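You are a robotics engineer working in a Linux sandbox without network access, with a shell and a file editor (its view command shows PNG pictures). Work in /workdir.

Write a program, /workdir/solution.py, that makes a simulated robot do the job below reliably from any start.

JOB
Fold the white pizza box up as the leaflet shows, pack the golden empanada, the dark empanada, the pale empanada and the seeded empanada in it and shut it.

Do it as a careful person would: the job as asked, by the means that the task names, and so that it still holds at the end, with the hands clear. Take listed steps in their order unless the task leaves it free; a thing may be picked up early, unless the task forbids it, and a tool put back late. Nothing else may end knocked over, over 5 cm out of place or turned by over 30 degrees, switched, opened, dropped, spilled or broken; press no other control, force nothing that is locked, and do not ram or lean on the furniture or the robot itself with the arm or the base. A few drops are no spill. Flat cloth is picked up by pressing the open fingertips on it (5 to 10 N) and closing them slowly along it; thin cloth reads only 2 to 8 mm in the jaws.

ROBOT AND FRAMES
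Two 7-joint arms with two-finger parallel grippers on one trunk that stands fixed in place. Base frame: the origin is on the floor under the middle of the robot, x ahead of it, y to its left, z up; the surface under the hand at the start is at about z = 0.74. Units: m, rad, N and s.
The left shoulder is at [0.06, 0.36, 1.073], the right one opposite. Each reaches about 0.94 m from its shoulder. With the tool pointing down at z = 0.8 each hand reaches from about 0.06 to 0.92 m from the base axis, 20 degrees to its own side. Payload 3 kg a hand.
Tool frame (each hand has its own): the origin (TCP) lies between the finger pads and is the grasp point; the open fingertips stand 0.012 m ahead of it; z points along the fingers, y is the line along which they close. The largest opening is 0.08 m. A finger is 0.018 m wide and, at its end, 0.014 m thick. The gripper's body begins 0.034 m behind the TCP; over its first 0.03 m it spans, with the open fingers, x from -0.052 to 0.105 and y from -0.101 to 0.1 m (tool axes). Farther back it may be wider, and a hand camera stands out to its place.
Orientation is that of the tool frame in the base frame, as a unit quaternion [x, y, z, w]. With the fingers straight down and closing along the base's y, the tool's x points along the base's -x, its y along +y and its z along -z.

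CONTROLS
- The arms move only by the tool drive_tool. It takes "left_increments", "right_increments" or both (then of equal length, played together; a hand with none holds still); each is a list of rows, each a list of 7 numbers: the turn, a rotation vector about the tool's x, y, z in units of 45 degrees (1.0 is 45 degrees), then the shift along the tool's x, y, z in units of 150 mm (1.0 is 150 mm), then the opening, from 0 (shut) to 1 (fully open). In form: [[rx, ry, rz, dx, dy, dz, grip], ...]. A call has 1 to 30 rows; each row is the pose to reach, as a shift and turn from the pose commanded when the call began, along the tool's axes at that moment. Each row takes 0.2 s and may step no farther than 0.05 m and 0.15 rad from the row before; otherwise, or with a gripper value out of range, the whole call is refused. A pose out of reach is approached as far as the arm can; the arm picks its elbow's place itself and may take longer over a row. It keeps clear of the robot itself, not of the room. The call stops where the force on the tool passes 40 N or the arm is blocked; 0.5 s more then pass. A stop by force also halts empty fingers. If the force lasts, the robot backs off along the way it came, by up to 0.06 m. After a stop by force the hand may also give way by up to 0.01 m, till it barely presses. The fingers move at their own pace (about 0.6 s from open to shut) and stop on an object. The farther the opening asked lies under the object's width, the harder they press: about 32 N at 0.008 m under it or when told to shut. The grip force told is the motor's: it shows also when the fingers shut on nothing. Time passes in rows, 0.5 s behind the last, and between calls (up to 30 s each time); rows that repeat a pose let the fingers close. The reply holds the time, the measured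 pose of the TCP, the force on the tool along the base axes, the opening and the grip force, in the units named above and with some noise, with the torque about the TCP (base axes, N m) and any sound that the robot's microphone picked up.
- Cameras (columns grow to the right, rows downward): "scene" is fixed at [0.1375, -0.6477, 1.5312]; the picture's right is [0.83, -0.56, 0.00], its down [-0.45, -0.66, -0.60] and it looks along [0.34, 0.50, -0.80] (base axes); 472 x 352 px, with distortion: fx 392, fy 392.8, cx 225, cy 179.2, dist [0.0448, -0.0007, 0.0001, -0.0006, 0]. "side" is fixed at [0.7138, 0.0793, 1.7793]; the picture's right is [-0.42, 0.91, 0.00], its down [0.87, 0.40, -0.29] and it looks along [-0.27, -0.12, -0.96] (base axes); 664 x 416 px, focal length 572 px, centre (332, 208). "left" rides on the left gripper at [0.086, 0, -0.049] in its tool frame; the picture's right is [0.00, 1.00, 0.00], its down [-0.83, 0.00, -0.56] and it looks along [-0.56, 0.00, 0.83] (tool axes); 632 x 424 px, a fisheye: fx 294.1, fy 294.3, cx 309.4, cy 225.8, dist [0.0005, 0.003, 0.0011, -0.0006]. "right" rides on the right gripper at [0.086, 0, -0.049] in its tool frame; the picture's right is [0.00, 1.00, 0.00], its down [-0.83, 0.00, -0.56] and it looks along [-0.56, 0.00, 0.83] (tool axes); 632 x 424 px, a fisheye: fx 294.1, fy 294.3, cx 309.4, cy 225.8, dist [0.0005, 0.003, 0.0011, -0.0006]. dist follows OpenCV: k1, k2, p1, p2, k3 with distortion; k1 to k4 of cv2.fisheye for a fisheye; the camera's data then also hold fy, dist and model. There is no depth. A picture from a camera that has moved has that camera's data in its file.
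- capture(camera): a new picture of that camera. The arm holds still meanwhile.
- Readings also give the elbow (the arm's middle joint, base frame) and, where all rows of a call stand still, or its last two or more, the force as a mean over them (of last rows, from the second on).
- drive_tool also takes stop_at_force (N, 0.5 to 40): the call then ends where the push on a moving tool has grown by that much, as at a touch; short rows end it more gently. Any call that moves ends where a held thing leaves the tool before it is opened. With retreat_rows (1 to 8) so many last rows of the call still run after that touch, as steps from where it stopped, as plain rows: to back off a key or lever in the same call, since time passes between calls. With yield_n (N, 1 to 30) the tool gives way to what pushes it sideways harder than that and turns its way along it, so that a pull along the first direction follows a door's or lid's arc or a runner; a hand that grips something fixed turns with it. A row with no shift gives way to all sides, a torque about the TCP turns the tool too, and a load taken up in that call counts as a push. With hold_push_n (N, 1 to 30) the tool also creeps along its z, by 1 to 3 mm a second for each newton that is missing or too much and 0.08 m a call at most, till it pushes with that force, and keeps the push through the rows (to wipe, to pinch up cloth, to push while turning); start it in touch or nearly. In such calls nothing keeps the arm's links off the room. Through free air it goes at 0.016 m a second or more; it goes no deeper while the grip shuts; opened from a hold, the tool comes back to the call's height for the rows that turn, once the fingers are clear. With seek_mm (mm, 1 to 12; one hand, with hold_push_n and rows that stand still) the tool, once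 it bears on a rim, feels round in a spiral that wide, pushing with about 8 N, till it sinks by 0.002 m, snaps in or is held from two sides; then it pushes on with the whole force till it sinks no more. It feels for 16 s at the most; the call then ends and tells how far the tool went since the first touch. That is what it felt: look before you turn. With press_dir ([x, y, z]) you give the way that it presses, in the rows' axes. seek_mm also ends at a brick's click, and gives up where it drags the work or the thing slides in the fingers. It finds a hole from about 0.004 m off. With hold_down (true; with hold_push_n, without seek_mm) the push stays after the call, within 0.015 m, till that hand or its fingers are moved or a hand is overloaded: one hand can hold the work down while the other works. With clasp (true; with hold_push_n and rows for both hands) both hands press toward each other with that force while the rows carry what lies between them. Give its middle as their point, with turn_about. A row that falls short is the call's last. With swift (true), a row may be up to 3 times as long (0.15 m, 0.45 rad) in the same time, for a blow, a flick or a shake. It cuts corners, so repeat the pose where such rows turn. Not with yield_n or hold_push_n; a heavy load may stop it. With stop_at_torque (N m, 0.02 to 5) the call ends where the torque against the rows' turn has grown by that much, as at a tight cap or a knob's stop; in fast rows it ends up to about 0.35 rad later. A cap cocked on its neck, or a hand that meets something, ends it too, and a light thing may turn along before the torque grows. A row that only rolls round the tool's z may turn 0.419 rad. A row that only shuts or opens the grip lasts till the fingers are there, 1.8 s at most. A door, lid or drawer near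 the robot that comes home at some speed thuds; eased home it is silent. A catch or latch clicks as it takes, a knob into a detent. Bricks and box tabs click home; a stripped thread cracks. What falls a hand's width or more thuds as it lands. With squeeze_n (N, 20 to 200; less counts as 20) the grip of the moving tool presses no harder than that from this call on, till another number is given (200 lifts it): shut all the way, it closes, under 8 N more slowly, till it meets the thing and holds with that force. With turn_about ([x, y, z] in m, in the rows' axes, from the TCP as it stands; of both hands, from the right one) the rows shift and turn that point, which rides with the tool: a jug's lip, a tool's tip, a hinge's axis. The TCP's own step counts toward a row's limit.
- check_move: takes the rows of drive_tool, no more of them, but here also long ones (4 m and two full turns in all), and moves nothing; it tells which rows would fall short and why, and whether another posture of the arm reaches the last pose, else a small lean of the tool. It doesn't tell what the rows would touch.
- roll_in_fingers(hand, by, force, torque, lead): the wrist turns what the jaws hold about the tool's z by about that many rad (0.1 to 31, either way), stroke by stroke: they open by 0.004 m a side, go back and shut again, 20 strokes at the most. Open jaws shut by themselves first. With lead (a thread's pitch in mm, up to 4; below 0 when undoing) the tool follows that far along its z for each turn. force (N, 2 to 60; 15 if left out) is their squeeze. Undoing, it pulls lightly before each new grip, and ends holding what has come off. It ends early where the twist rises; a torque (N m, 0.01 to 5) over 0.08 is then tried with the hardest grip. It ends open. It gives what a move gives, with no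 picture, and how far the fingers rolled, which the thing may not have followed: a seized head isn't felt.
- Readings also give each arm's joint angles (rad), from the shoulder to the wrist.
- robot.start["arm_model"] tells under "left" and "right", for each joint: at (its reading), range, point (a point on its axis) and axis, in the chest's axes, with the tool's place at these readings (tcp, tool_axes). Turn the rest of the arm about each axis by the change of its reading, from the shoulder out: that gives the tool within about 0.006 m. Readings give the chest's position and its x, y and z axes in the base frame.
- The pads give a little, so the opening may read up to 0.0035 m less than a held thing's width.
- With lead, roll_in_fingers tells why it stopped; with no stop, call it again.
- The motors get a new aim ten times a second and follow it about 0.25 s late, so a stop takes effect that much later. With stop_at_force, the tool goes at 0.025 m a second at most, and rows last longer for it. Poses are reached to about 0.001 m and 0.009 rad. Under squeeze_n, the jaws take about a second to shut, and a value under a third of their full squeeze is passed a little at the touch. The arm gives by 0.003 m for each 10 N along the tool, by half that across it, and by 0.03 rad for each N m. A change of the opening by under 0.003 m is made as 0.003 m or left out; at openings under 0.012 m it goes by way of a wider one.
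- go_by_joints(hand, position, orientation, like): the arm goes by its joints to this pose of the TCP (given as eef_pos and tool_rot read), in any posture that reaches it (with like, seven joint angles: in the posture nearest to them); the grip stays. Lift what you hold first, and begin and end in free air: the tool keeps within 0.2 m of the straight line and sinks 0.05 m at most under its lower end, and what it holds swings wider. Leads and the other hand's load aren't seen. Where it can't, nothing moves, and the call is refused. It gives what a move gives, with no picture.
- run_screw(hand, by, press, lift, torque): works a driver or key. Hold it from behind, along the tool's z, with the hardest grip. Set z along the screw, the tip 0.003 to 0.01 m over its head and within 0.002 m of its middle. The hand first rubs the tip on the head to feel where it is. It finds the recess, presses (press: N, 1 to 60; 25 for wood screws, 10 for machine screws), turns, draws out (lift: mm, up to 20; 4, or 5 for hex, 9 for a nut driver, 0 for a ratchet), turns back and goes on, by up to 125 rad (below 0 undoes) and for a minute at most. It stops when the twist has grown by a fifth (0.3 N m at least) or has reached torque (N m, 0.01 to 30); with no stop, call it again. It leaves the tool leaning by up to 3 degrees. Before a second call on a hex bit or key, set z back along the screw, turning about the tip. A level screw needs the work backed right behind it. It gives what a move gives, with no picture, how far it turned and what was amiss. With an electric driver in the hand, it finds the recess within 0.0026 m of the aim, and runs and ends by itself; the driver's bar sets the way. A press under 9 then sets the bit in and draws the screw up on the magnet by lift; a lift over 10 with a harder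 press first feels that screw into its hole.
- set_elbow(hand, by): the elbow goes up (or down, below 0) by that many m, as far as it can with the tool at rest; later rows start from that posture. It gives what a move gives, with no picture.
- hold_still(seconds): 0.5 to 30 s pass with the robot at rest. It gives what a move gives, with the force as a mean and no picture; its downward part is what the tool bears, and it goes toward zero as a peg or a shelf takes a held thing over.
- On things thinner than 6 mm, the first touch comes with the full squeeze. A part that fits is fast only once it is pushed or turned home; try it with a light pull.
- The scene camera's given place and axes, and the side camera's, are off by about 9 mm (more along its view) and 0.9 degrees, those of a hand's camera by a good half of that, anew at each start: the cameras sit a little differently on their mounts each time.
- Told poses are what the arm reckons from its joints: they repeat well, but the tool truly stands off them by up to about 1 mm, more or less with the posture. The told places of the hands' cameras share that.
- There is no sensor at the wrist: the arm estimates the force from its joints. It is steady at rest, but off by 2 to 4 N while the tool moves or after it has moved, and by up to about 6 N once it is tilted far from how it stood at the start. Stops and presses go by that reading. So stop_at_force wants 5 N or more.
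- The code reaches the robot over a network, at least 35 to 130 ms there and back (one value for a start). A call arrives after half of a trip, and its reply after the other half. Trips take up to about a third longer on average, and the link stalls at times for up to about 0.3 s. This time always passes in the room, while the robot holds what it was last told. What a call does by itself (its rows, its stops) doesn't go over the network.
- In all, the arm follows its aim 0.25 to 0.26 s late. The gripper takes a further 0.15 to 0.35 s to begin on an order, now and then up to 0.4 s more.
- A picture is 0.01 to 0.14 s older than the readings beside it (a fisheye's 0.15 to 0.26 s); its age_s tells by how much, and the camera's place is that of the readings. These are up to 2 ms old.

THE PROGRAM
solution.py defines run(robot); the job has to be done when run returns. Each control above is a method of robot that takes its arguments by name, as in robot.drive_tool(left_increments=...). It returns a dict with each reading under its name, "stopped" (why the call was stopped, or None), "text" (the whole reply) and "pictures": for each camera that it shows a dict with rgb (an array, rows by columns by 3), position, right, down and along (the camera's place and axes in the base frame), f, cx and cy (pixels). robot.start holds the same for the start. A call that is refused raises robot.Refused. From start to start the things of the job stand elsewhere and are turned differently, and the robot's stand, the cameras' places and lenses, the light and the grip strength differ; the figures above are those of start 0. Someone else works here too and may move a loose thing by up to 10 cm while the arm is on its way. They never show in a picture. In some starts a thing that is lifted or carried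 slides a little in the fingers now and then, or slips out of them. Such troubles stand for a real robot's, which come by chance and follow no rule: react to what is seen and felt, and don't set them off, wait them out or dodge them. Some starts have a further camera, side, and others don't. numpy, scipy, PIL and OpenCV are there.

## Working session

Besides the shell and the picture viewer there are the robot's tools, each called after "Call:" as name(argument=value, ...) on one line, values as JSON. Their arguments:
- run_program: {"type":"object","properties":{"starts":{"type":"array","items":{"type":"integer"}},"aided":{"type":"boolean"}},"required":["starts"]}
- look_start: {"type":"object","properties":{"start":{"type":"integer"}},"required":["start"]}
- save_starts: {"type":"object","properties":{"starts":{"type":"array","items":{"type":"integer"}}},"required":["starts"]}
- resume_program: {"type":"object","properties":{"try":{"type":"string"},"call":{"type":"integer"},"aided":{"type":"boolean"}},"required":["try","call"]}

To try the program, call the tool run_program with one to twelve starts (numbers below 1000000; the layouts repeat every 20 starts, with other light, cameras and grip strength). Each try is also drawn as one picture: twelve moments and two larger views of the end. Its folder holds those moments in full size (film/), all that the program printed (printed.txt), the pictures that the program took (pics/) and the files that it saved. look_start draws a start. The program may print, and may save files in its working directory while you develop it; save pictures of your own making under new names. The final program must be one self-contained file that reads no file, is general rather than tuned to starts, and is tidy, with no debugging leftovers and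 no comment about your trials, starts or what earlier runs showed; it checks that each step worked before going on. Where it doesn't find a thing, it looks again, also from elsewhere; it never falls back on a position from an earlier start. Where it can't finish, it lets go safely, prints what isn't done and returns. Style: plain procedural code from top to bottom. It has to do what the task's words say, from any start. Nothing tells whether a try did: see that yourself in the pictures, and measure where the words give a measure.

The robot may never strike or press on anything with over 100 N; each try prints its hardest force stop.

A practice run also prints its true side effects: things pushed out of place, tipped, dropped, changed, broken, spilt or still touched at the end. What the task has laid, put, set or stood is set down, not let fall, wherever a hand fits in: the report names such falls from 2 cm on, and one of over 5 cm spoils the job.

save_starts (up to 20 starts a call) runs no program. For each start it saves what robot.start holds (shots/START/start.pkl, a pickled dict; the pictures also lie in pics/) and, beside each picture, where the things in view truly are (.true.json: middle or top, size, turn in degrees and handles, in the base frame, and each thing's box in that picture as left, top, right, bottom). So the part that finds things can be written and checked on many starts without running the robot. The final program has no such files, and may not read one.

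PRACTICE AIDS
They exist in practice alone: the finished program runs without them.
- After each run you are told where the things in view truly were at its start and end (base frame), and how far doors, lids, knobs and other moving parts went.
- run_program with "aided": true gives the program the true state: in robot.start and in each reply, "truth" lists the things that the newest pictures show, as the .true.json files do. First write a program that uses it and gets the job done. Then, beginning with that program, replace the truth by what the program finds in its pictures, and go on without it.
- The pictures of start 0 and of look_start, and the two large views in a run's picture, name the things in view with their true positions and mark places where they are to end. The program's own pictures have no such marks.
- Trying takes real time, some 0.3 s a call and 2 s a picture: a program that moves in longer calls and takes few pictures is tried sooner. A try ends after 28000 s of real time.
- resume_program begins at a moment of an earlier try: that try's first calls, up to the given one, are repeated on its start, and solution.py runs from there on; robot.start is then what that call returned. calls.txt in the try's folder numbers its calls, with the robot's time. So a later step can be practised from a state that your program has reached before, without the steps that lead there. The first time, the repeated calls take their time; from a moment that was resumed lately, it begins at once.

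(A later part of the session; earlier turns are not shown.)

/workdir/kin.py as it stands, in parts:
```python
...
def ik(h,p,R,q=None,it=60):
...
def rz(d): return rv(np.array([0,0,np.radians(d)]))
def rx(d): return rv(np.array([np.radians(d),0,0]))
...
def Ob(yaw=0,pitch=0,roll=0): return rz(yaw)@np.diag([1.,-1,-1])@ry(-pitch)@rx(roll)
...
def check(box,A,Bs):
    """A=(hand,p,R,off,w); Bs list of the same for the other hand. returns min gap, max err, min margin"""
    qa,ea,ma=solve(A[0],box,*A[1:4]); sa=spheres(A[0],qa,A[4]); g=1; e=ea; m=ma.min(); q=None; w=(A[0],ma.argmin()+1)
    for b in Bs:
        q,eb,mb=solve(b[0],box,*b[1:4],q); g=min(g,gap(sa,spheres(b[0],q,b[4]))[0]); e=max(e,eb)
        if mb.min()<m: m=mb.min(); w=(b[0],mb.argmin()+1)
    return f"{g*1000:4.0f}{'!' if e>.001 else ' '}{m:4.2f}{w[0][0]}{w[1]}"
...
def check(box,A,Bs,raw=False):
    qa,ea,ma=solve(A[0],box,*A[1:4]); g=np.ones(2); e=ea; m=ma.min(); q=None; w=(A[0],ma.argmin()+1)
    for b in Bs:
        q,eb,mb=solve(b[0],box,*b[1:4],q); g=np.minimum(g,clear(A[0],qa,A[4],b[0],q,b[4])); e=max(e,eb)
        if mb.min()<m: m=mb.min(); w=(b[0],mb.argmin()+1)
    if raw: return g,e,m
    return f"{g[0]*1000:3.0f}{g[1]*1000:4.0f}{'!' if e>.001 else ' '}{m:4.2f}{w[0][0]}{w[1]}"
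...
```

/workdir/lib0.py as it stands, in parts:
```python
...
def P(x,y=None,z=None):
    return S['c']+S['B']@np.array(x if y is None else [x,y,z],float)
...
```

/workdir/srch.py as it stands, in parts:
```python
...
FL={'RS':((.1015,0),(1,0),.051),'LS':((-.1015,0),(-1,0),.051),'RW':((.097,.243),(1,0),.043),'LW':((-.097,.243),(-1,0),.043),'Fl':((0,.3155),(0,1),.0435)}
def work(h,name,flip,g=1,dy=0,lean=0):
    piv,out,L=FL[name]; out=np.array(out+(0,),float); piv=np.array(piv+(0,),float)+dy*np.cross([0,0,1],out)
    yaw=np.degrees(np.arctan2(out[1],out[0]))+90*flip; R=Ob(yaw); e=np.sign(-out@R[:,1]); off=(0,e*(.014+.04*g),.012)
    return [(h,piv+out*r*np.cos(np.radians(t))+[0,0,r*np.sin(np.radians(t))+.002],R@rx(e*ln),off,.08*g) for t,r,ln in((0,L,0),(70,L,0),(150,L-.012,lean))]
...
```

View /workdir/runs/046_start18/film.png

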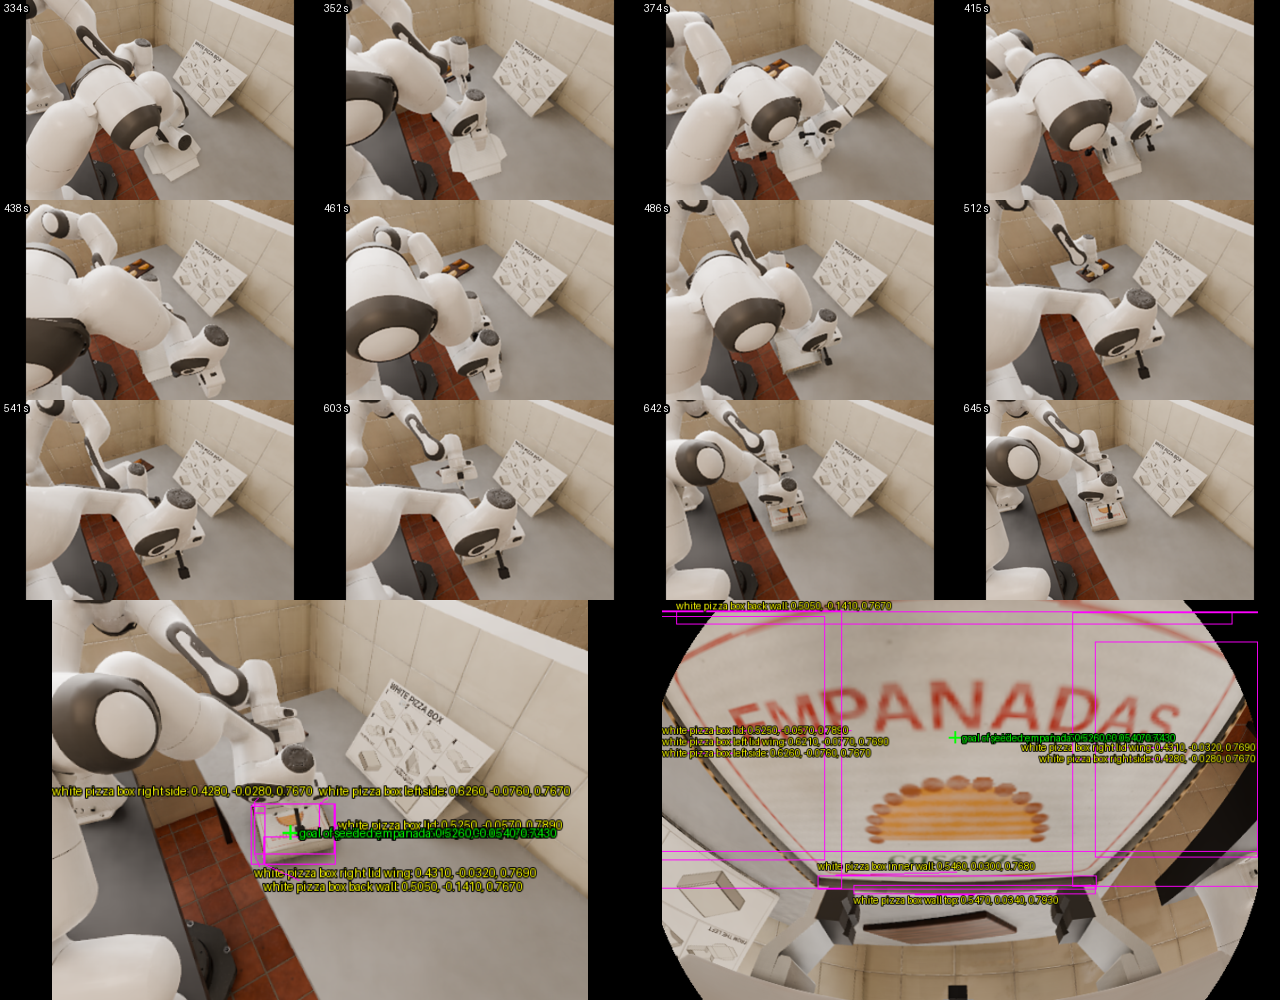

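View /workdir/v/a.png

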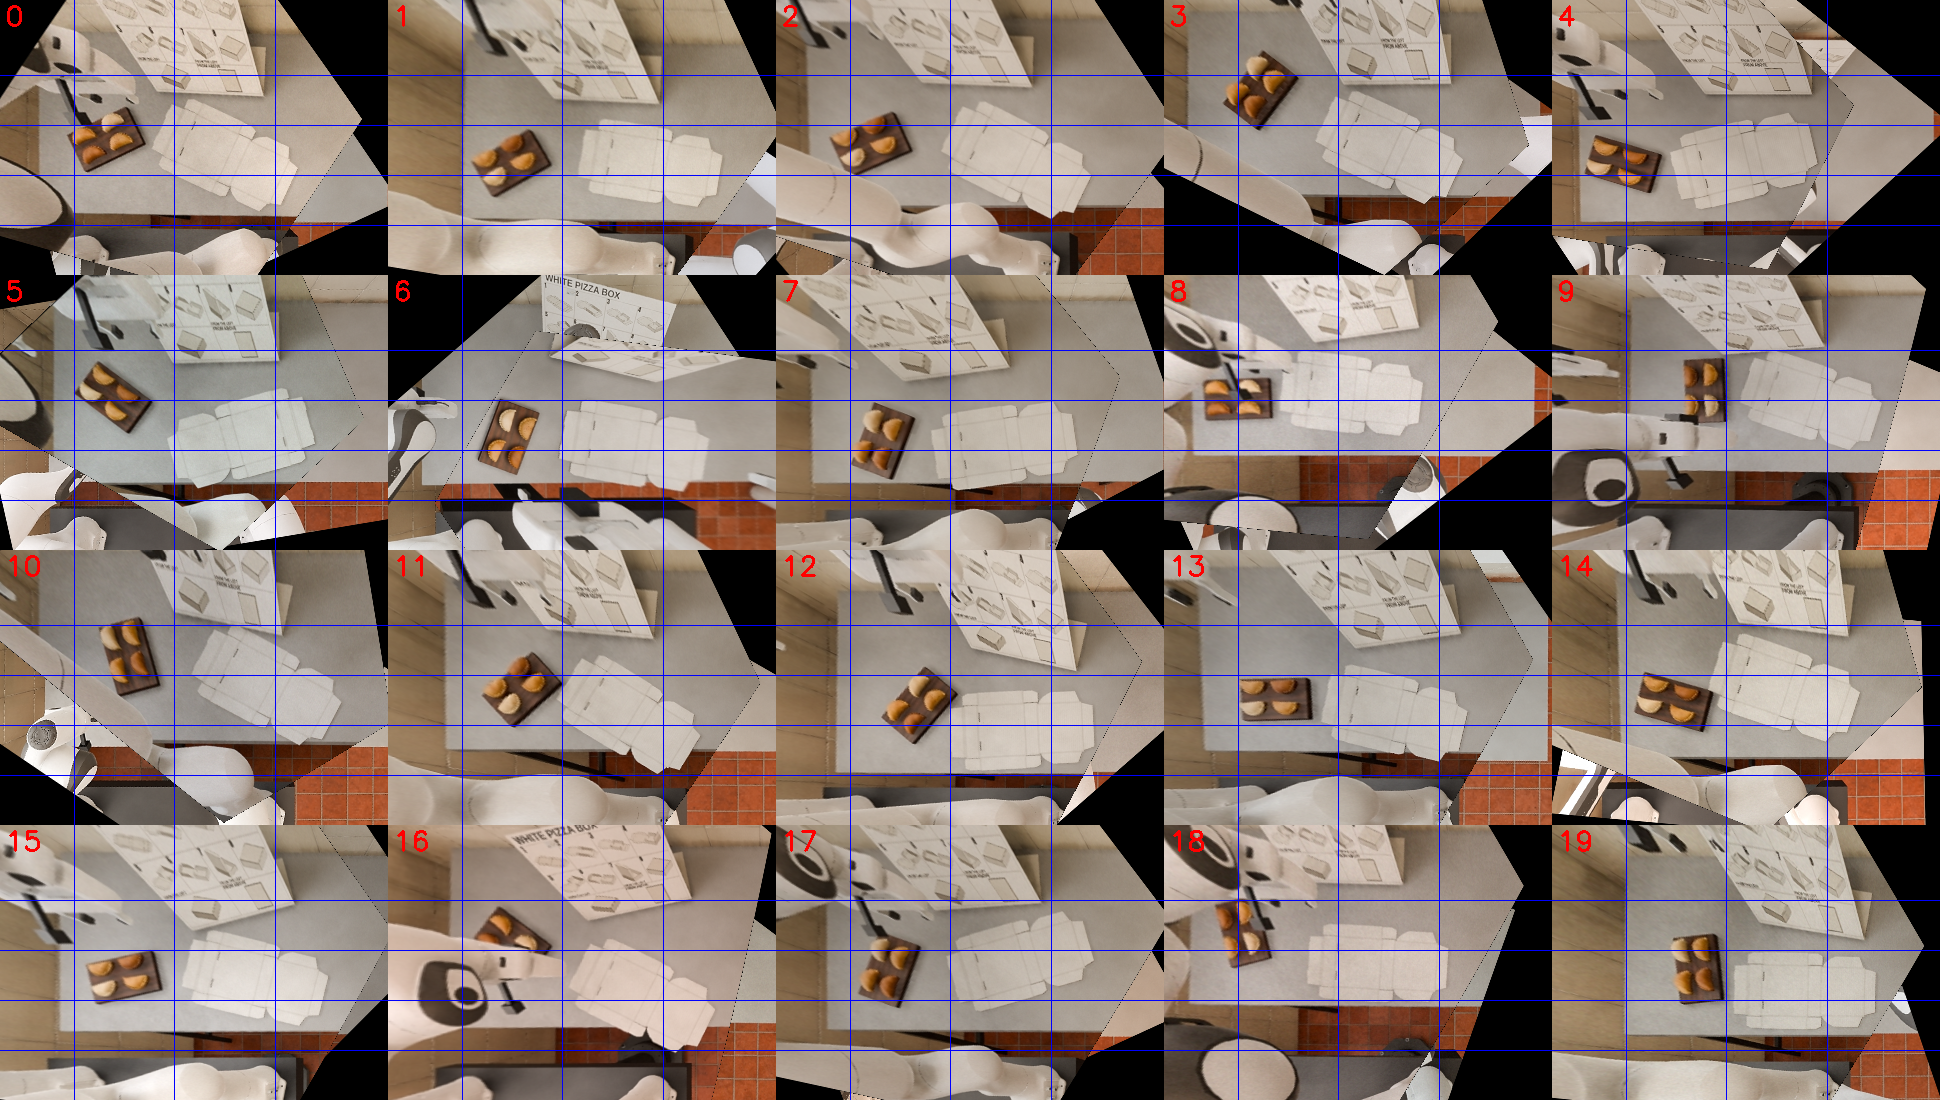

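```bash
cd /workdir; cat kin.py; echo ----; cat srch.py; echo ----; cat s3.py; echo ---; cat dv.py
```

```text
import numpy as np, pickle
from scipy.spatial.transform import Rotation as Rot
np.set_printoptions(precision=3,suppress=True,linewidth=200)
ST=pickle.load(open('/workdir/shots/0/start.pkl','rb'))
CH=np.array([0,0,1.073])
def rv(v):
    t=np.linalg.norm(v)
    if t<1e-12: return np.eye(3)
    k=v/t; K=np.array([[0,-k[2],k[1]],[k[2],0,-k[0]],[-k[1],k[0],0]])
    return np.eye(3)+np.sin(t)*K+(1-np.cos(t))*K@K
def logR(R):
    c=np.clip((np.trace(R)-1)/2,-1,1); t=np.arccos(c); v=np.array([R[2,1]-R[1,2],R[0,2]-R[2,0],R[1,0]-R[0,1]])
    if t>3.1: return Rot.from_matrix(R).as_rotvec()
    return v*(0.5 if t<1e-8 else t/(2*np.sin(t)))
M={h:{k:np.array(v,float) for k,v in ST['arm_model'][h].items()} for h in ('left','right')}
def fk(h,q):
    m=M[h]; R=np.eye(3); t=CH.copy(); pts=[]; ax=[]
    for i in range(7):
        a=m['axis'][i]/np.linalg.norm(m['axis'][i]); p=m['point'][i]
        pts.append(R@p+t); ax.append(R@a)
        Ri=rv(a*(q[i]-m['at'][i])); t=t+R@(p-Ri@p); R=R@Ri
    return R@m['tcp']+t, R@m['tool_axes'].T, np.array(pts), np.array(ax)
def ik(h,p,R,q=None,it=60):
    m=M[h]; lo,hi=m['range'].T; q=(m['at'] if q is None else q).copy()
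    for k in range(it):
        p0,R0,pts,ax=fk(h,q); e=np.r_[p-p0,0.3*logR(R@R0.T)]
        J=np.r_[np.cross(ax,p0-pts).T,0.3*ax.T]
        Ji=J.T@np.linalg.inv(J@J.T+1e-4*np.eye(6))
        n=np.linalg.norm(e)
        g=0.004*(1/(q-lo+0.05)**2-1/(hi-q+0.05)**2); g[2]-=0.1*q[2]; g=np.clip(g,-.1,.1)
        dq=Ji@(e*min(1,0.08/(n+1e-9)))+((np.eye(7)-Ji@J)@g if k<it-6 else 0)
        q=np.clip(q+dq*min(1,0.3/(abs(dq).max()+1e-9)),lo,hi)
    p0,R0,_,_=fk(h,q); e=np.linalg.norm(np.r_[p-p0,0.3*logR(R@R0.T)])
    return q,e,np.minimum(q-lo,hi-q)
def spheres(h,q,w=0.0):
    p,R,pts,ax=fk(h,q); out=[]
    def cap(a,b,r,n):
        for s in np.linspace(0,1,n): out.append(np.r_[a+(b-a)*s,r])
    cap(pts[0]-[0,0,.3],pts[0],.075,5); cap(pts[0],pts[2],.065,5); cap(pts[3]-.06*ax[3],pts[3]+.06*ax[3],.06,3)
    cap(pts[4]+.36*ax[4],pts[4]+.2*ax[4],.06,4); cap(pts[4]+.2*ax[4],pts[4],.055,5)
    cap(pts[5]-.06*ax[5],pts[5]+.06*ax[5],.05,4)
    cap(p-.10*R[:,2],p-.25*R[:,2],.048,6)
    T=lambda *v:p+R@np.array(v)
    cap(T(0,-.075,-.065),T(0,.075,-.065),.033,7); cap(T(-.035,0,-.065),T(-.035,0,-.09),.022,2); cap(T(.05,0,-.085),T(.09,0,-.07),.027,3)
    for s in (-1,1): cap(T(0,s*(w/2+.007),.004),T(0,s*(w/2+.013),-.025),.012,3)
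    return np.array(out)
def gap(a,b):
    d=np.linalg.norm(a[:,None,:3]-b[None,:,:3],axis=2)-a[:,None,3]-b[None,:,3]
    i=np.unravel_index(d.argmin(),d.shape); return d.min(),i
def rz(d): return rv(np.array([0,0,np.radians(d)]))
def rx(d): return rv(np.array([np.radians(d),0,0]))
def ry(d): return rv(np.array([0,np.radians(d),0]))
def Ob(yaw=0,pitch=0,roll=0): return rz(yaw)@np.diag([1.,-1,-1])@ry(-pitch)@rx(roll)
def solve(h,box,p,Rb,off,q=None):
    B=rz(box[2]); R=B@Rb; P=np.array([box[0],box[1],.74])+B@np.array(p,float)-R@np.array(off,float)
    if q is None:
        q,_,_=ik(h,P+[0,0,.1],B@Ob(0 if abs(box[2]-180)<90 else 180),None,25)
        p0,R0,_,_=fk(h,q); v=logR(R@R0.T)
        q,_,_=ik(h,P+[0,0,.05],rv(v/2)@R0,q,12)
    return ik(h,P,R,q,35)
def check(box,A,Bs):
    """A=(hand,p,R,off,w); Bs list of the same for the other hand. returns min gap, max err, min margin"""
    qa,ea,ma=solve(A[0],box,*A[1:4]); sa=spheres(A[0],qa,A[4]); g=1; e=ea; m=ma.min(); q=None; w=(A[0],ma.argmin()+1)
    for b in Bs:
        q,eb,mb=solve(b[0],box,*b[1:4],q); g=min(g,gap(sa,spheres(b[0],q,b[4]))[0]); e=max(e,eb)
        if mb.min()<m: m=mb.min(); w=(b[0],mb.argmin()+1)
    return f"{g*1000:4.0f}{'!' if e>.001 else ' '}{m:4.2f}{w[0][0]}{w[1]}"
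def handboxes(w):
    b=[(-.021,.021,-.102,.102,-.05,-.035),(-.031,.031,-.102,.102,-.1,-.05),(-.052,-.029,-.018,.018,-.1,-.046),(.073,.108,-.021,.021,-.09,-.05),(.03,.09,-.02,.02,-.11,-.08)]
    for s in (-1,1):
        for t,z0,z1 in ((.014,-.006,.012),(.02,-.015,-.006),(.026,-.035,-.015)):
            b.append((-.009,.009,*sorted((s*w/2,s*(w/2+t))),z0,z1))
    return np.array(b).reshape(-1,3,2)
_C={}
def cloud(w):
    if w not in _C:
        o=[]
        for b in handboxes(w):
            g=np.stack(np.meshgrid(*[np.linspace(l,h,max(2,int((h-l)/.012)+1)) for l,h in b],indexing='ij'),-1).reshape(-1,3)
            o.append(g[(np.isclose(g,b[:,0])|np.isclose(g,b[:,1])).sum(1)>=2])
        _C[w]=(np.concatenate(o),np.concatenate(o[:5]))
    return _C[w]
def sdf(P,bx):
    d=np.abs(P[:,None]-bx.mean(2))-(bx[:,:,1]-bx[:,:,0])/2
    return (np.linalg.norm(np.maximum(d,0),axis=2)+np.minimum(d.max(2),0)).min(1)
def armsph(h,q): return spheres(h,q)[:32]
def clear(ha,qa,wa,hb,qb,wb):
    pa,Ra,_,_=fk(ha,qa); pb,Rb,_,_=fk(hb,qb); sa=armsph(ha,qa); sb=armsph(hb,qb)
    d1=min(sdf((cloud(wa)[0]@Ra.T+pa-pb)@Rb,handboxes(wb)).min(),sdf((cloud(wb)[0]@Rb.T+pb-pa)@Ra,handboxes(wa)).min())
    d2=min((sdf((sa[:,:3]-pb)@Rb,handboxes(wb))-sa[:,3]).min(),(sdf((sb[:,:3]-pa)@Ra,handboxes(wa))-sb[:,3]).min())
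    own=(sdf((sa[:5,:3]-pa)@Ra,handboxes(wa))-sa[:5,3]).min(),(sdf((sb[:5,:3]-pb)@Rb,handboxes(wb))-sb[:5,3]).min()
    return d1,min(d2,gap(sa,sb)[0],*own)
def check(box,A,Bs,raw=False):
    qa,ea,ma=solve(A[0],box,*A[1:4]); g=np.ones(2); e=ea; m=ma.min(); q=None; w=(A[0],ma.argmin()+1)
    for b in Bs:
        q,eb,mb=solve(b[0],box,*b[1:4],q); g=np.minimum(g,clear(A[0],qa,A[4],b[0],q,b[4])); e=max(e,eb)
        if mb.min()<m: m=mb.min(); w=(b[0],mb.argmin()+1)
    if raw: return g,e,m
    return f"{g[0]*1000:3.0f}{g[1]*1000:4.0f}{'!' if e>.001 else ' '}{m:4.2f}{w[0][0]}{w[1]}"
def sym(h): return h+[(-x,y) for x,y in h[::-1]]
PAN={'B':(None,None,None,sym([(.1015,-.0916),(.1015,.0916)])),
 'F':('B',(0,-.0916),(0,-1),sym([(.1015,-.1426),(.1015,-.0916)])),'T':('F',(0,-.1426),(0,-1),sym([(.1,-.1494),(.1,-.1426)])),'I':('T',(0,-.1494),(0,-1),sym([(.096,-.199),(.099,-.1494)])),
 'Bk':('B',(0,.0916),(0,1),sym([(.1015,.0916),(.1015,.1425)])),'Lid':('Bk',(0,.1425),(0,1),sym([(.097,.1425),(.097,.3155)])),'Fl':('Lid',(0,.3155),(0,1),sym([(.092,.3155),(.08,.359)]))}
for n,s in (('R',1),('L',-1)):
    PAN[n+'S']=('B',(s*.1015,0),(s,0),[(s*x,y) for x,y in ((.1015,-.088),(.1525,-.088),(.1525,.088),(.1015,.088))])
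    for m,t in (('F',-1),('B',1)): PAN[n+m]=(n+'S',(0,t*.088),(0,t),[(s*x,t*y) for x,y in ((.1037,.088),(.151,.088),(.15,.128),(.14,.147),(.1037,.147))])
    PAN[n+'W']=('Lid',(s*.097,0),(s,0),[(s*x,y) for x,y in ((.097,.149),(.114,.156),(.125,.169),(.14,.196),(.14,.29),(.097,.309))])
def place(name,ang):
    par,p,d,_=PAN[name]
    if par is None: return np.eye(3),np.zeros(3)
    R,t=place(par,ang); Ri=rv(np.radians(ang.get(name,0))*np.cross([*d,0],[0,0,1.])); p=np.r_[p,.0015]
    return R@Ri,t+R@(p-Ri@p)
_P={}
def pcloud(name):
    if name not in _P:
        import cv2
        poly=np.array(PAN[name][3],np.float32); lo,hi=poly.min(0),poly.max(0)
        g=np.stack(np.meshgrid(*[np.linspace(l,h,int((h-l)/.006)+2) for l,h in zip(lo,hi)]),-1).reshape(-1,2)
        g=np.array([p for p in g if cv2.pointPolygonTest(poly*1000,(float(p[0]*1000),float(p[1]*1000)),True)>-.01]); _P[name]=np.c_[g,np.full(len(g),.0015)]
    return _P[name]
def panelgap(pose,ang,skip=()):
    """gap of hand body (no fingers) to all panels, and of the fingers to those not in skip"""
    _,p,R,off,w=pose; t0=np.array(p)-R@np.array(off); bx=handboxes(w); best=(99,'')
    for n in PAN:
        Rn,t=place(n,ang); Q=(pcloud(n)@Rn.T+t-t0)@R
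        best=min(best,(round((sdf(Q,bx[:5] if n in skip else bx).min()-.0015)*1000),n))
    return min(best,(round((cloud(w)[1]@R.T+t0)[:,2].min()*1000),'table'))
BOXES=[(.50,-.12,180),(.46,-.12,180),(.50,-.28,180),(.46,-.28,180)]
def report(name,A,W,boxes=None): print(f'{name:26}',' | '.join(check(b,A,W) for b in boxes or BOXES),end=' ')
----
from kin import *
import itertools,sys
FL={'RS':((.1015,0),(1,0),.051),'LS':((-.1015,0),(-1,0),.051),'RW':((.097,.243),(1,0),.043),'LW':((-.097,.243),(-1,0),.043),'Fl':((0,.3155),(0,1),.0435)}
def work(h,name,flip,g=1,dy=0,lean=0):
    piv,out,L=FL[name]; out=np.array(out+(0,),float); piv=np.array(piv+(0,),float)+dy*np.cross([0,0,1],out)
    yaw=np.degrees(np.arctan2(out[1],out[0]))+90*flip; R=Ob(yaw); e=np.sign(-out@R[:,1]); off=(0,e*(.014+.04*g),.012)
    return [(h,piv+out*r*np.cos(np.radians(t))+[0,0,r*np.sin(np.radians(t))+.002],R@rx(e*ln),off,.08*g) for t,r,ln in((0,L,0),(70,L,0),(150,L-.012,lean))]
def holder(h,xy,yaw,pitch,roll,w):
    return (h,(*xy,.003),Ob(yaw,pitch,roll),(.009*np.sign(pitch),np.sign(roll)*(w/2+.014),.012),w)
def qs(box,Ps):
    q=None; o=[]
    for b in Ps:
        q,e,m=solve(b[0],box,*b[1:4],q)
        if e>.001 or m.min()<.08: return None
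        o.append((q,m.min()))
    return o
def search(name,boxes,ang,spots,top=4,hands=('left','right'),lean=15):
    res=[]
    for hw in hands:
        hh='left' if hw=='right' else 'right'
        Ws={f:work(hw,name,f,lean=lean) for f in(1,-1)}; Q={f:[qs(b,Ws[f]) for b in boxes] for f in Ws}
        Q={f:q for f,q in Q.items() if all(q)}
        if not Q: print(name,hw,'unreachable'); continue
        for xy,yaw,(pitch,roll) in itertools.product(spots,range(0,360,45),((0,0),(-20,0),(-40,0),(22,0),(0,18),(0,-18),(-30,15),(-30,-15))):
            A=holder(hh,xy,yaw,pitch,roll,0.0)
            if min(panelgap(A,{**ang,name:a},skip=('B','Lid'))[0] for a in(0,150))<3: continue
            qa=[]
            for b in boxes:
                qa.append(qs(b,[A]))
                if not qa[-1]: break
            if not all(qa): continue
            for f in Q:
                g=np.array([clear(hh,a[0][0],0.0,hw,q,.08) for a,w in zip(qa,Q[f]) for q,_ in w]).min(0)
                m=min(min(a[0][1] for a in qa),min(x for w in Q[f] for _,x in w))
                res.append((round(min(g[0],g[1]+.015)*1000),hw,f,xy,yaw,pitch,roll,np.round(g*1000),round(m,2)))
    res.sort(key=lambda r:-r[0])
    for r in res[:top]: print(name,*r)
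    sys.stdout.flush()
def lidbox(x,y,yaw): return (x+.23*np.sin(np.radians(yaw)),y-.23*np.cos(np.radians(yaw)),yaw)
if __name__=='__main__':
    UP=dict(LS=90,RS=90,LF=90,RF=90,LB=87,RB=87,F=90,T=90,I=90)
    if sys.argv[1]=='base':
        for b in ((.44,-.2,145),(.5,-.15,145),(.44,-.26,160),(.5,-.15,165)):
            print(b); search('RS',[b],{},[(-.08,0)],3); search('LS',[b],{'RS':87},[(.05,0)],3)
    else:
        for b in ((.46,-.33,160),(.46,-.33,180),(.5,-.33,200),(.5,-.22,160)):
            print(b); b=lidbox(*b); search('RW',[b],UP,[(-.08,.243)],3); search('LW',[b],{**UP,'RW':90},[(.05,.243)],3); search('Fl',[b],UP,[(0,.18)],2)
----
from srch import *
import srch
srch.FL['RW']=((.097,.215),(1,0),.043); srch.FL['LW']=((-.097,.215),(-1,0),.043)
def tab(name,hw,f,H,boxes,pit=0,g=1):
    W=work(hw,name,f,g=g); W[2]=W[2][:2]+(W[2][2]@ry(-pit),)+W[2][3:]
    A=holder('left' if hw=='right' else 'right',*H,0.0)
    print(f'{name}{hw[0]}{f:2} p{pit:3} {str(H):28}',' | '.join(check(b,A,W) for b in boxes))
B=[(.42,-.26,135),(.42,-.26,150),(.5,-.26,135),(.5,-.26,150),(.5,-.12,135),(.5,-.12,150),(.58,-.2,140)]
print(B)
for H in (((-.055,0),0,-40,0),((-.055,0),0,-25,0)): tab('RS','left',-1,H,B)
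for H in (((.055,0),0,22,0),((.055,0),-20,22,0),((.055,0),0,25,-12),((.055,0),0,25,12)):
    for p in (0,-15,15): tab('LS','right',-1,H,B,p)
L=[(.42,-.36,135),(.42,-.36,150),(.5,-.36,135),(.5,-.36,150),(.5,-.25,135),(.5,-.25,150),(.46,-.3,165)]
print(L); B=[lidbox(*b) for b in L]
for H in (((-.05,.215),0,-40,0),((-.05,.215),0,-25,0)): tab('RW','left',-1,H,B)
for H in (((.05,.215),0,22,0),((.05,.215),0,25,-12),((.05,.215),0,25,12)):
    for p in (0,-15,15): tab('LW','right',-1,H,B,p)
for f in(1,-1): tab('Fl','right',f,((0,.19),-90,22,0),B)
---
import numpy as np, cv2, pickle, json
from scipy.spatial.transform import Rotation as Rot
np.set_printoptions(precision=4,suppress=True,linewidth=200)
def project(pic,P):
    d=np.asarray(P,float)-np.array(pic['position'])
    x,y,z=d@np.array(pic['right']),d@np.array(pic['down']),d@np.array(pic['along'])
    k=pic.get('dist')
    if pic.get('model')=='fisheye':
        r=np.hypot(x,y)+1e-12; t=np.arctan2(r,z); t2=t*t
        s=t*(1+t2*(k[0]+t2*(k[1]+t2*(k[2]+t2*k[3]))))/r
        u,v=x*s,y*s
    else:
        u,v=x/z,y/z
        if k is not None:
            r2=u*u+v*v; s=1+r2*(k[0]+r2*(k[1]+r2*k[4]))
            u,v=u*s+2*k[2]*u*v+k[3]*(r2+2*u*u),v*s+k[2]*(r2+2*v*v)+2*k[3]*u*v
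    return np.stack([pic['cx']+pic['f']*u,pic['cy']+pic.get('fy',pic['f'])*v],-1)
def loadpic(path):
    p=json.load(open(path[:-4]+'.json')); p['rgb']=cv2.imread(path)[:,:,::-1].copy(); return p
```

```bash
cd /workdir; cat > feas.py <<'E'
from srch import *
import srch, sys
srch.FL['RW']=((.097,.215),(1,0),.043); srch.FL['LW']=((-.097,.215),(-1,0),.043)
def H(h,xy,yaw,pitch,w,z=.003): return (h,(*xy,z),Ob(yaw,pitch,0),(.009*np.sign(pitch),0,.012),w)
def earp(h,s,t,flip,r=.044):
    o=[]
    for x in (0,50,100,150):
        Q=rz(s*t*x); d=Q@np.array([0,t,0.]); yaw=np.degrees(np.arctan2(d[1]*flip,d[0]*flip))
        o.append((h,np.array([s*.1015,t*.088,.0285])+d*r,Ob(yaw),(0,0,.012),.005))
    return o
def two(y,z,ro,w,wh): return ('left',(0,y,z),Ob(0,0,ro),{'B':(0,w/2,.012),'A':(0,-w/2-.014,.012),'P':(0,-w/2,.012)}[wh],w)
def lidp(t):
    lean=np.interp(t,[0,90,160,180],[40,32,30,20]); r=np.interp(t,[100,135],[0.1565,0.11])
    return ('right',np.array([0,.0916,.0015])+rx(min(t,90))@[0,.0509,0]+rx(t)@[0,r,0],Ob(90,lean),(0,0,.012),.08)
def wingp(t): return ('right',np.array([-.097,.0916,.0015])+rx(t)@[0,.168,.034],Ob(90,-.45*t),(0,0,0),.003)
OPS={'near':(H('right',(-.055,0),0,-40,0),work('left','RS',-1,lean=0)),
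 'far':(H('left',(.038,0),0,20,0),work('right','LS',-1,lean=0)),
 'fearR':(H('right',(0,.135),-90,-40,.08),earp('left',1,-1,1)),'fearL':(H('right',(0,.135),-90,-40,.08),earp('left',-1,-1,1)),
 'bearR':(H('left',(0,-.135),-90,25,.08),earp('right',1,1,-1)),'bearL':(H('left',(0,-.135),-90,25,.08),earp('right',-1,1,1)),
 'front':(H('right',(0,.086),-90,-50,.03),[two(-.2,.002,0,0,'A'),two(-.092,.09,10,.045,'A'),two(-.068,.085,35,.045,'A'),two(-.077,.071,35,.045,'P'),two(-.073,.016,0,.024,'P')]),
 'nwing':(H('right',(-.05,.215),0,-40,0),work('left','RW',-1,lean=0)),'fwing':(H('left',(.038,.215),0,20,0),work('right','LW',-1,lean=0)),
 'flap':(H('left',(0,.185),-90,22,0),work('right','Fl',-1,lean=0)),
 'raise':(H('left',(0,-.09),-90,20,0,.055),[wingp(t) for t in (0,30,64)]),
 'shut':(H('left',(0,-.09),-90,42,0,.055),[lidp(t) for t in (10,60,120,155)])}
def solve2(h,box,p,Rb,off,q=None):
    B=rz(box[2]); R=B@Rb; P=np.array([box[0],box[1],.74])+B@np.array(p,float)-R@np.array(off,float)
    if q is None:
        s=1 if h=='left' else -1; rad=np.degrees(np.arctan2(P[1]-s*.36,P[0]-.06)); a=np.degrees(np.arctan2(R[1,0],R[0,0]))
        a=rad+s*((s*(a-rad)+42)%360-42); q=None
        for k in (0,.5,1): q,_,_=ik(h,P+[0,0,.1-.05*k],Ob(s*180+(a-s*180)*k),q,20 if k==0 else 10)
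    return ik(h,P,R,q,25)
import kin; kin.solve=solve2
if __name__=='__main__':
    for name in sys.argv[1].split(','):
        for yaw in map(float,sys.argv[2].split(',')):
            ys=list(map(float,sys.argv[3].split(','))); print(name,yaw,'y:',ys)
            for x in (.38,.43,.48,.54,.60): print('  ',x,' |'.join(kin.check((x,y,yaw),*OPS[name]) for y in ys))
E
(python3 feas.py near,far 140,155,170,180 -.34,-.26,-.18,-.1 > /tmp/f1.txt &  python3 feas.py fearR,fearL,bearR,bearL,front 170,185 -.34,-.26,-.18,-.1,-.02 > /tmp/f2.txt; wait); cat /tmp/f1.txt
```

```text
near 140.0 y: [-0.34, -0.26, -0.18, -0.1]
   0.38  25  79 0.67r4 | 25  79 0.64r4 | 25  79 0.52l4 | 25  79 0.30l4
   0.43  25  79 0.84r4 | 25  79 0.81r4 | 25  79 0.58l4 | 25  79 0.37l4
   0.48  25  79 0.84l2 | 25  79 0.90l4 | 25  79 0.66l4 | 25  79 0.45l4
   0.54  25  79 0.75l2 | 25  79 0.94l2 | 25  79 0.77l4 | 25  79 0.57l4
   0.6  25  79 0.62l2 | 25  79 0.82r2 | 25  79 0.81r2 | 25  79 0.72l4
near 155.0 y: [-0.34, -0.26, -0.18, -0.1]
   0.38  25  41 0.73r4 | 25  79 0.72r4 | 25  79 0.62l4 | 25  79 0.39l4
   0.43  25  70 0.85l2 | 25  79 0.90r4 | 25  79 0.67l4 | 25  79 0.44l4
   0.48  25  79 0.80l2 | 25  79 0.98l2 | 25  79 0.74l4 | 25  79 0.52l4
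   0.54  25  78 0.70l2 | 25  79 0.91l2 | 25  79 0.84l4 | 25  79 0.62l4
   0.6  25  45 0.56l2 | 25  74 0.74r2 | 25  79 0.72r2 | 25  79 0.66r2
near 170.0 y: [-0.34, -0.26, -0.18, -0.1]
   0.38  25 -31 0.77r4 | 25  48 0.79r4 | 25  79 0.77l4 | 25  79 0.51l4
   0.43  25  -1 0.78l2 | 25  62 0.97r4 | 25  79 0.82l4 | 25  79 0.57l4
   0.48  25  44 0.72l2 | 25  79 0.93l2 | 25  79 0.88l4 | 25  79 0.63l4
   0.54  25  59 0.61l2 | 25  63 0.85l2 | 25  75 0.83r2 | 25  79 0.73l4
   0.6  25  14 0.38l2 | 25  22 0.68r2 | 25  39 0.63r2 | 25  64 0.53r2
near 180.0 y: [-0.34, -0.26, -0.18, -0.1]
   0.38  25 -63 0.76l2 | 25  -5 0.81r4 | 25  74 0.87l4 | 25  79 0.60l4
   0.43  25 -13 0.72l2 | 25  17 0.93l2 | 25  79 0.93l4 | 25  79 0.66l4
   0.48  25  37 0.64l2 | 25  56 0.88l2 | 25  79 0.95r2 | 25  79 0.73l4
   0.54  25  57 0.50l2 | 25  53 0.81l2 | 25  48 0.80r2 | 25  53 0.72r2
   0.6  32  10!0.34l2 | 25   7 0.65r2 | 25   5 0.58r2 | 25  20 0.43r2
far 140.0 y: [-0.34, -0.26, -0.18, -0.1]
   0.38  20  17 0.40r4 | 20  27 0.39r4 | 20  36 0.43r4 | 20  40 0.39l6
   0.43  20  24 0.56r4 | 20  27 0.55r4 | 20  35 0.59r4 | 20  40 0.44l6
   0.48  20  24 0.66l2 | 20  27 0.72r4 | 20  33 0.66l6 | 20  40 0.51l6
   0.54  22   2!0.00l2 | 20  26 0.76l2 | 20  32 0.73l6 | 20  40 0.59l6
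   0.6  20  24 0.08l2 | 20  26 0.65l2 | 20  31 0.81l2 | 20  38 0.68l6
far 155.0 y: [-0.34, -0.26, -0.18, -0.1]
   0.38  20  15 0.45r4 | 20  22 0.45r4 | 20  27 0.50r4 | 20  35 0.51l6
   0.43  20  27 0.61r4 | 20  24 0.61r4 | 20  26 0.66r4 | 20  32 0.54l6
   0.48  20  28 0.63l2 | 20  24 0.78r4 | 20  25 0.75l6 | 20  30 0.58l6
   0.54  20  28 0.51l2 | 20  25 0.75l2 | 20  25 0.80l6 | 20  28 0.64l6
   0.6  24  31!0.26l2 | 20  25 0.64l2 | 20  25 0.71r2 | 20  27 0.66r2
far 170.0 y: [-0.34, -0.26, -0.18, -0.1]
   0.38  20   2 0.47r4 | 20   0 0.50r4 | 20   4 0.47l7 | 20   9 0.39l7
   0.43  20  12 0.64r4 | 20  10 0.66r4 | 20  13 0.60l7 | 20  19 0.54l7
   0.48  20  23 0.58l2 | 20  20 0.79l7 | 20  24 0.74l7 | 20  24 0.70l7
   0.54  20  38 0.42l2 | 20  31 0.72l2 | 20  26 0.81r2 | 20  24 0.75l6
   0.6  33  46!0.27l2 | 20  32 0.60l2 | 20  27 0.62r2 | 20  25 0.52r2
far 180.0 y: [-0.34, -0.26, -0.18, -0.1]
   0.38  20 -14 0.48r4 | 20 -19 0.44l7 | 20 -17 0.37l7 | 20 -12 0.30l7
   0.43  20  -4 0.61l7 | 20 -10 0.53l7 | 20  -9 0.47l7 | 20  -6 0.41l7
   0.48  20   6 0.52l2 | 20  -0 0.63l7 | 20   0 0.58l7 | 20   4 0.54l7
   0.54  21  25 0.22l2 | 20  12 0.69l2 | 20  12 0.72l7 | 20  17 0.70r2
   0.6  38  56!0.34l2 | 20  25 0.55l2 | 20  24 0.57r2 | 20  28 0.42r2
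```

```bash
cd /workdir; cat /tmp/f2.txt
```

```text
fearR 170.0 y: [-0.34, -0.26, -0.18, -0.1, -0.02]
   0.38  38  87 0.39r4 | 38  97 0.29r4 | 38  89 0.25r4 | 38  78 0.28r4 | 38  80 0.15l4
   0.43  38 100 0.50r4 | 38  96 0.41r4 | 38  84 0.37r4 | 38  62 0.40r4 | 38  67 0.27l4
   0.48  38 100 0.49l7 | 38  98 0.50l7 | 38  86 0.47l7 | 38  71 0.43l7 | 38  42 0.36l7
   0.54  38 100 0.39l7 | 38 100 0.40l7 | 38  90 0.38l7 | 38  75 0.34l7 | 38  54 0.28l7
   0.6  38 100 0.28l7 | 38 100 0.31l7 | 38  95 0.29l7 | 38  80 0.26l7 | 38  63 0.22l7
fearR 185.0 y: [-0.34, -0.26, -0.18, -0.1, -0.02]
   0.38  38  63 0.53r4 | 38  99 0.43r4 | 38  95 0.38r4 | 38  82 0.34l4 | 38  57 0.14l4
   0.43  38 100 0.66r4 | 38 100 0.56r4 | 38  97 0.51r4 | 38  86 0.42l4 | 38  71 0.24l4
   0.48  38 100 0.73l2 | 38 100 0.70r4 | 38 100 0.65r4 | 38  92 0.53l4 | 38  78 0.35l4
   0.54  38 100 0.62l2 | 38 100 0.67l7 | 38 100 0.65l7 | 38  98 0.61l7 | 38  87 0.50l4
   0.6  38 100 0.37l2 | 38 100 0.57l7 | 38 100 0.55l7 | 38 100 0.51l7 | 38  96 0.44l7
fearL 170.0 y: [-0.34, -0.26, -0.18, -0.1, -0.02]
   0.38  38 100 0.26l7 | 38  97 0.29r4 | 38  89 0.25r4 | 38  77 0.28r4 | 38  80 0.35r4
   0.43  40 102!0.25l7 | 38  96 0.39l7 | 38  84 0.37r4 | 38  61 0.40r4 | 38  66 0.47r4
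   0.48  53 114!0.23l2 | 38  98 0.41l7 | 38  84 0.50r4 | 38  69 0.52r4 | 38  46 0.60r4
   0.54  75 132!0.18l4 | 40 103!0.26l2 | 38  86 0.55l7 | 38  72 0.66l7 | 38  56 0.74r4
   0.6 102 152!0.25l2 | 59 118!0.12l4 | 38  90!0.28l2 | 38  74 0.67l2 | 38  62 0.80l7
fearL 185.0 y: [-0.34, -0.26, -0.18, -0.1, -0.02]
   0.38  38 100 0.09l7 | 38 100 0.20l7 | 38  94 0.26l7 | 38  82 0.35l7 | 38  58 0.46r4
   0.43  38 100 0.09l7 | 38 100 0.21l7 | 38  97 0.29l7 | 38  85 0.39l7 | 38  69 0.51l7
   0.48  43 105!0.05l7 | 38 100 0.22l7 | 38 100 0.31l7 | 38  88 0.42l7 | 38  74 0.53l7
   0.54  69 129!0.10l7 | 38 100 0.22l7 | 38 100 0.33l7 | 38  93 0.44l7 | 38  80 0.56l7
   0.6  97 155!0.18l7 | 55 116!0.22l7 | 38 100 0.34l7 | 38  99 0.46l7 | 38  86 0.58l7
bearR 170.0 y: [-0.34, -0.26, -0.18, -0.1, -0.02]
   0.38  84  38!0.00r4 | 84 -60!0.00r2 | 90 -53!0.00r2 | 84  88 0.01r4 | 62  15!0.00r7
   0.43  84 107!0.00r4 | 84 107!0.00r4 | 84 101!0.00r4 | 84 107 0.07r4 | 61 -12!0.00r7
   0.48  84 107 0.08r4 | 84 107 0.04r4 | 84 107 0.07r4 | 84 107 0.17r4 | 84 107 0.16r7
   0.54  84 107 0.25r4 | 84 107 0.22r4 | 84 107 0.24r4 | 84 107 0.25r7 | 84 107 0.19r7
   0.6  84 107 0.43r4 | 84 107 0.40r4 | 84 107 0.35r7 | 84 105 0.26r7 | 84  87 0.20r7
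bearR 185.0 y: [-0.34, -0.26, -0.18, -0.1, -0.02]
   0.38  84  66!0.00r4 | 84  76!0.00r4 | 84  56 0.02r4 | 84 101!0.00r4 | 84 107 0.10r4
   0.43  84 107 0.06r4 | 84 102 0.00r4 | 84 106 0.01r4 | 84 107 0.07r4 | 84 107 0.19r4
   0.48  84 107 0.20r4 | 84 107 0.14r4 | 84 107 0.14r4 | 84 107 0.20r4 | 84 107 0.28r7
   0.54  84 107 0.37r4 | 84 107 0.32r4 | 84 107 0.32r4 | 84 107 0.37r4 | 84 107 0.31r7
   0.6  84 107 0.56r4 | 84 107 0.51r4 | 84 107 0.51r4 | 84 107 0.47r7 | 84  93 0.34r7
bearL 170.0 y: [-0.34, -0.26, -0.18, -0.1, -0.02]
   0.38  57  80 0.27r4 | 57  80 0.25r4 | 57  80 0.26r4 | 57  80 0.32r4 | 57  80 0.38l4
   0.43  57  80 0.41r4 | 57  80 0.40r4 | 57  80 0.41r4 | 57  80 0.46r4 | 57  80 0.52l4
   0.48  57  80 0.57r4 | 57  80 0.55r4 | 57  80 0.57r4 | 57  80 0.62r4 | 57  80 0.54r7
   0.54  57  80 0.65l2 | 57  80 0.75r4 | 57  80 0.77r4 | 57  80 0.69r7 | 57  80 0.56r7
   0.6  57  80 0.53l2 | 57  80 0.68l2 | 57  80 0.78l2 | 57  80 0.69r7 | 57  80 0.57r7
bearL 185.0 y: [-0.34, -0.26, -0.18, -0.1, -0.02]
   0.38  57  74 0.32r4 | 57  80 0.31r4 | 57  80 0.33l6 | 57  80 0.26l6 | 57  80 0.25l6
   0.43  57  80 0.47r4 | 57  80 0.46r4 | 57  80 0.44l6 | 57  80 0.39l6 | 57  80 0.38l6
   0.48  57  80 0.63r4 | 57  80 0.62l6 | 57  80 0.54l6 | 57  80 0.50l6 | 57  80 0.50l6
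   0.54  57  80 0.73l2 | 57  80 0.73l6 | 57  80 0.66l6 | 57  80 0.63l6 | 57  80 0.63l6
   0.6  57  80 0.64l2 | 57  80 0.75l2 | 57  80 0.79l6 | 57  80 0.75l6 | 57  80 0.76l6
front 170.0 y: [-0.34, -0.26, -0.18, -0.1, -0.02]
   0.38  42  95 0.40r4 | 42  95 0.32r4 | 42  95 0.29r4 | 42  95 0.32r4 | 41 104!0.00r6
   0.43  42  95 0.52r4 | 42  95 0.44r4 | 42  92 0.41r4 | 42  78 0.45r4 | 42  85 0.50l4
   0.48  42  95 0.64r4 | 42  95 0.57r4 | 42  94 0.54r4 | 42  73 0.57r4 | 42  65 0.64l4
   0.54  42  95 0.46l2 | 42  95 0.73r4 | 42  95 0.70r4 | 42  76 0.73r4 | 42  47 0.81r4
   0.6  58 112!0.22l2 | 42  95 0.58l2 | 42  95 0.78l2 | 42  77 0.90r4 | 42  56 0.97r4
front 185.0 y: [-0.34, -0.26, -0.18, -0.1, -0.02]
   0.38  42  95 0.44l6 | 42  95 0.33l6 | 42  95 0.26l6 | 42  88 0.23l6 | 42  35 0.21l4
   0.43  42  95 0.53l6 | 42  95 0.43l6 | 42  95 0.37l6 | 42  92 0.35l6 | 42  69 0.34l4
   0.48  42  95 0.63l6 | 42  95 0.54l6 | 42  95 0.49l6 | 42  95 0.54l6 | 42  76 0.48l4
   0.54  42  95 0.55l2 | 42  95 0.70l6 | 42  95 0.67l6 | 42  95 0.75l6 | 42  83 0.66l4
   0.6  55 109!0.42l2 | 42  95 0.65l2 | 42  95 0.83l2 | 42  95 0.88l6 | 42  90 0.85l4
```

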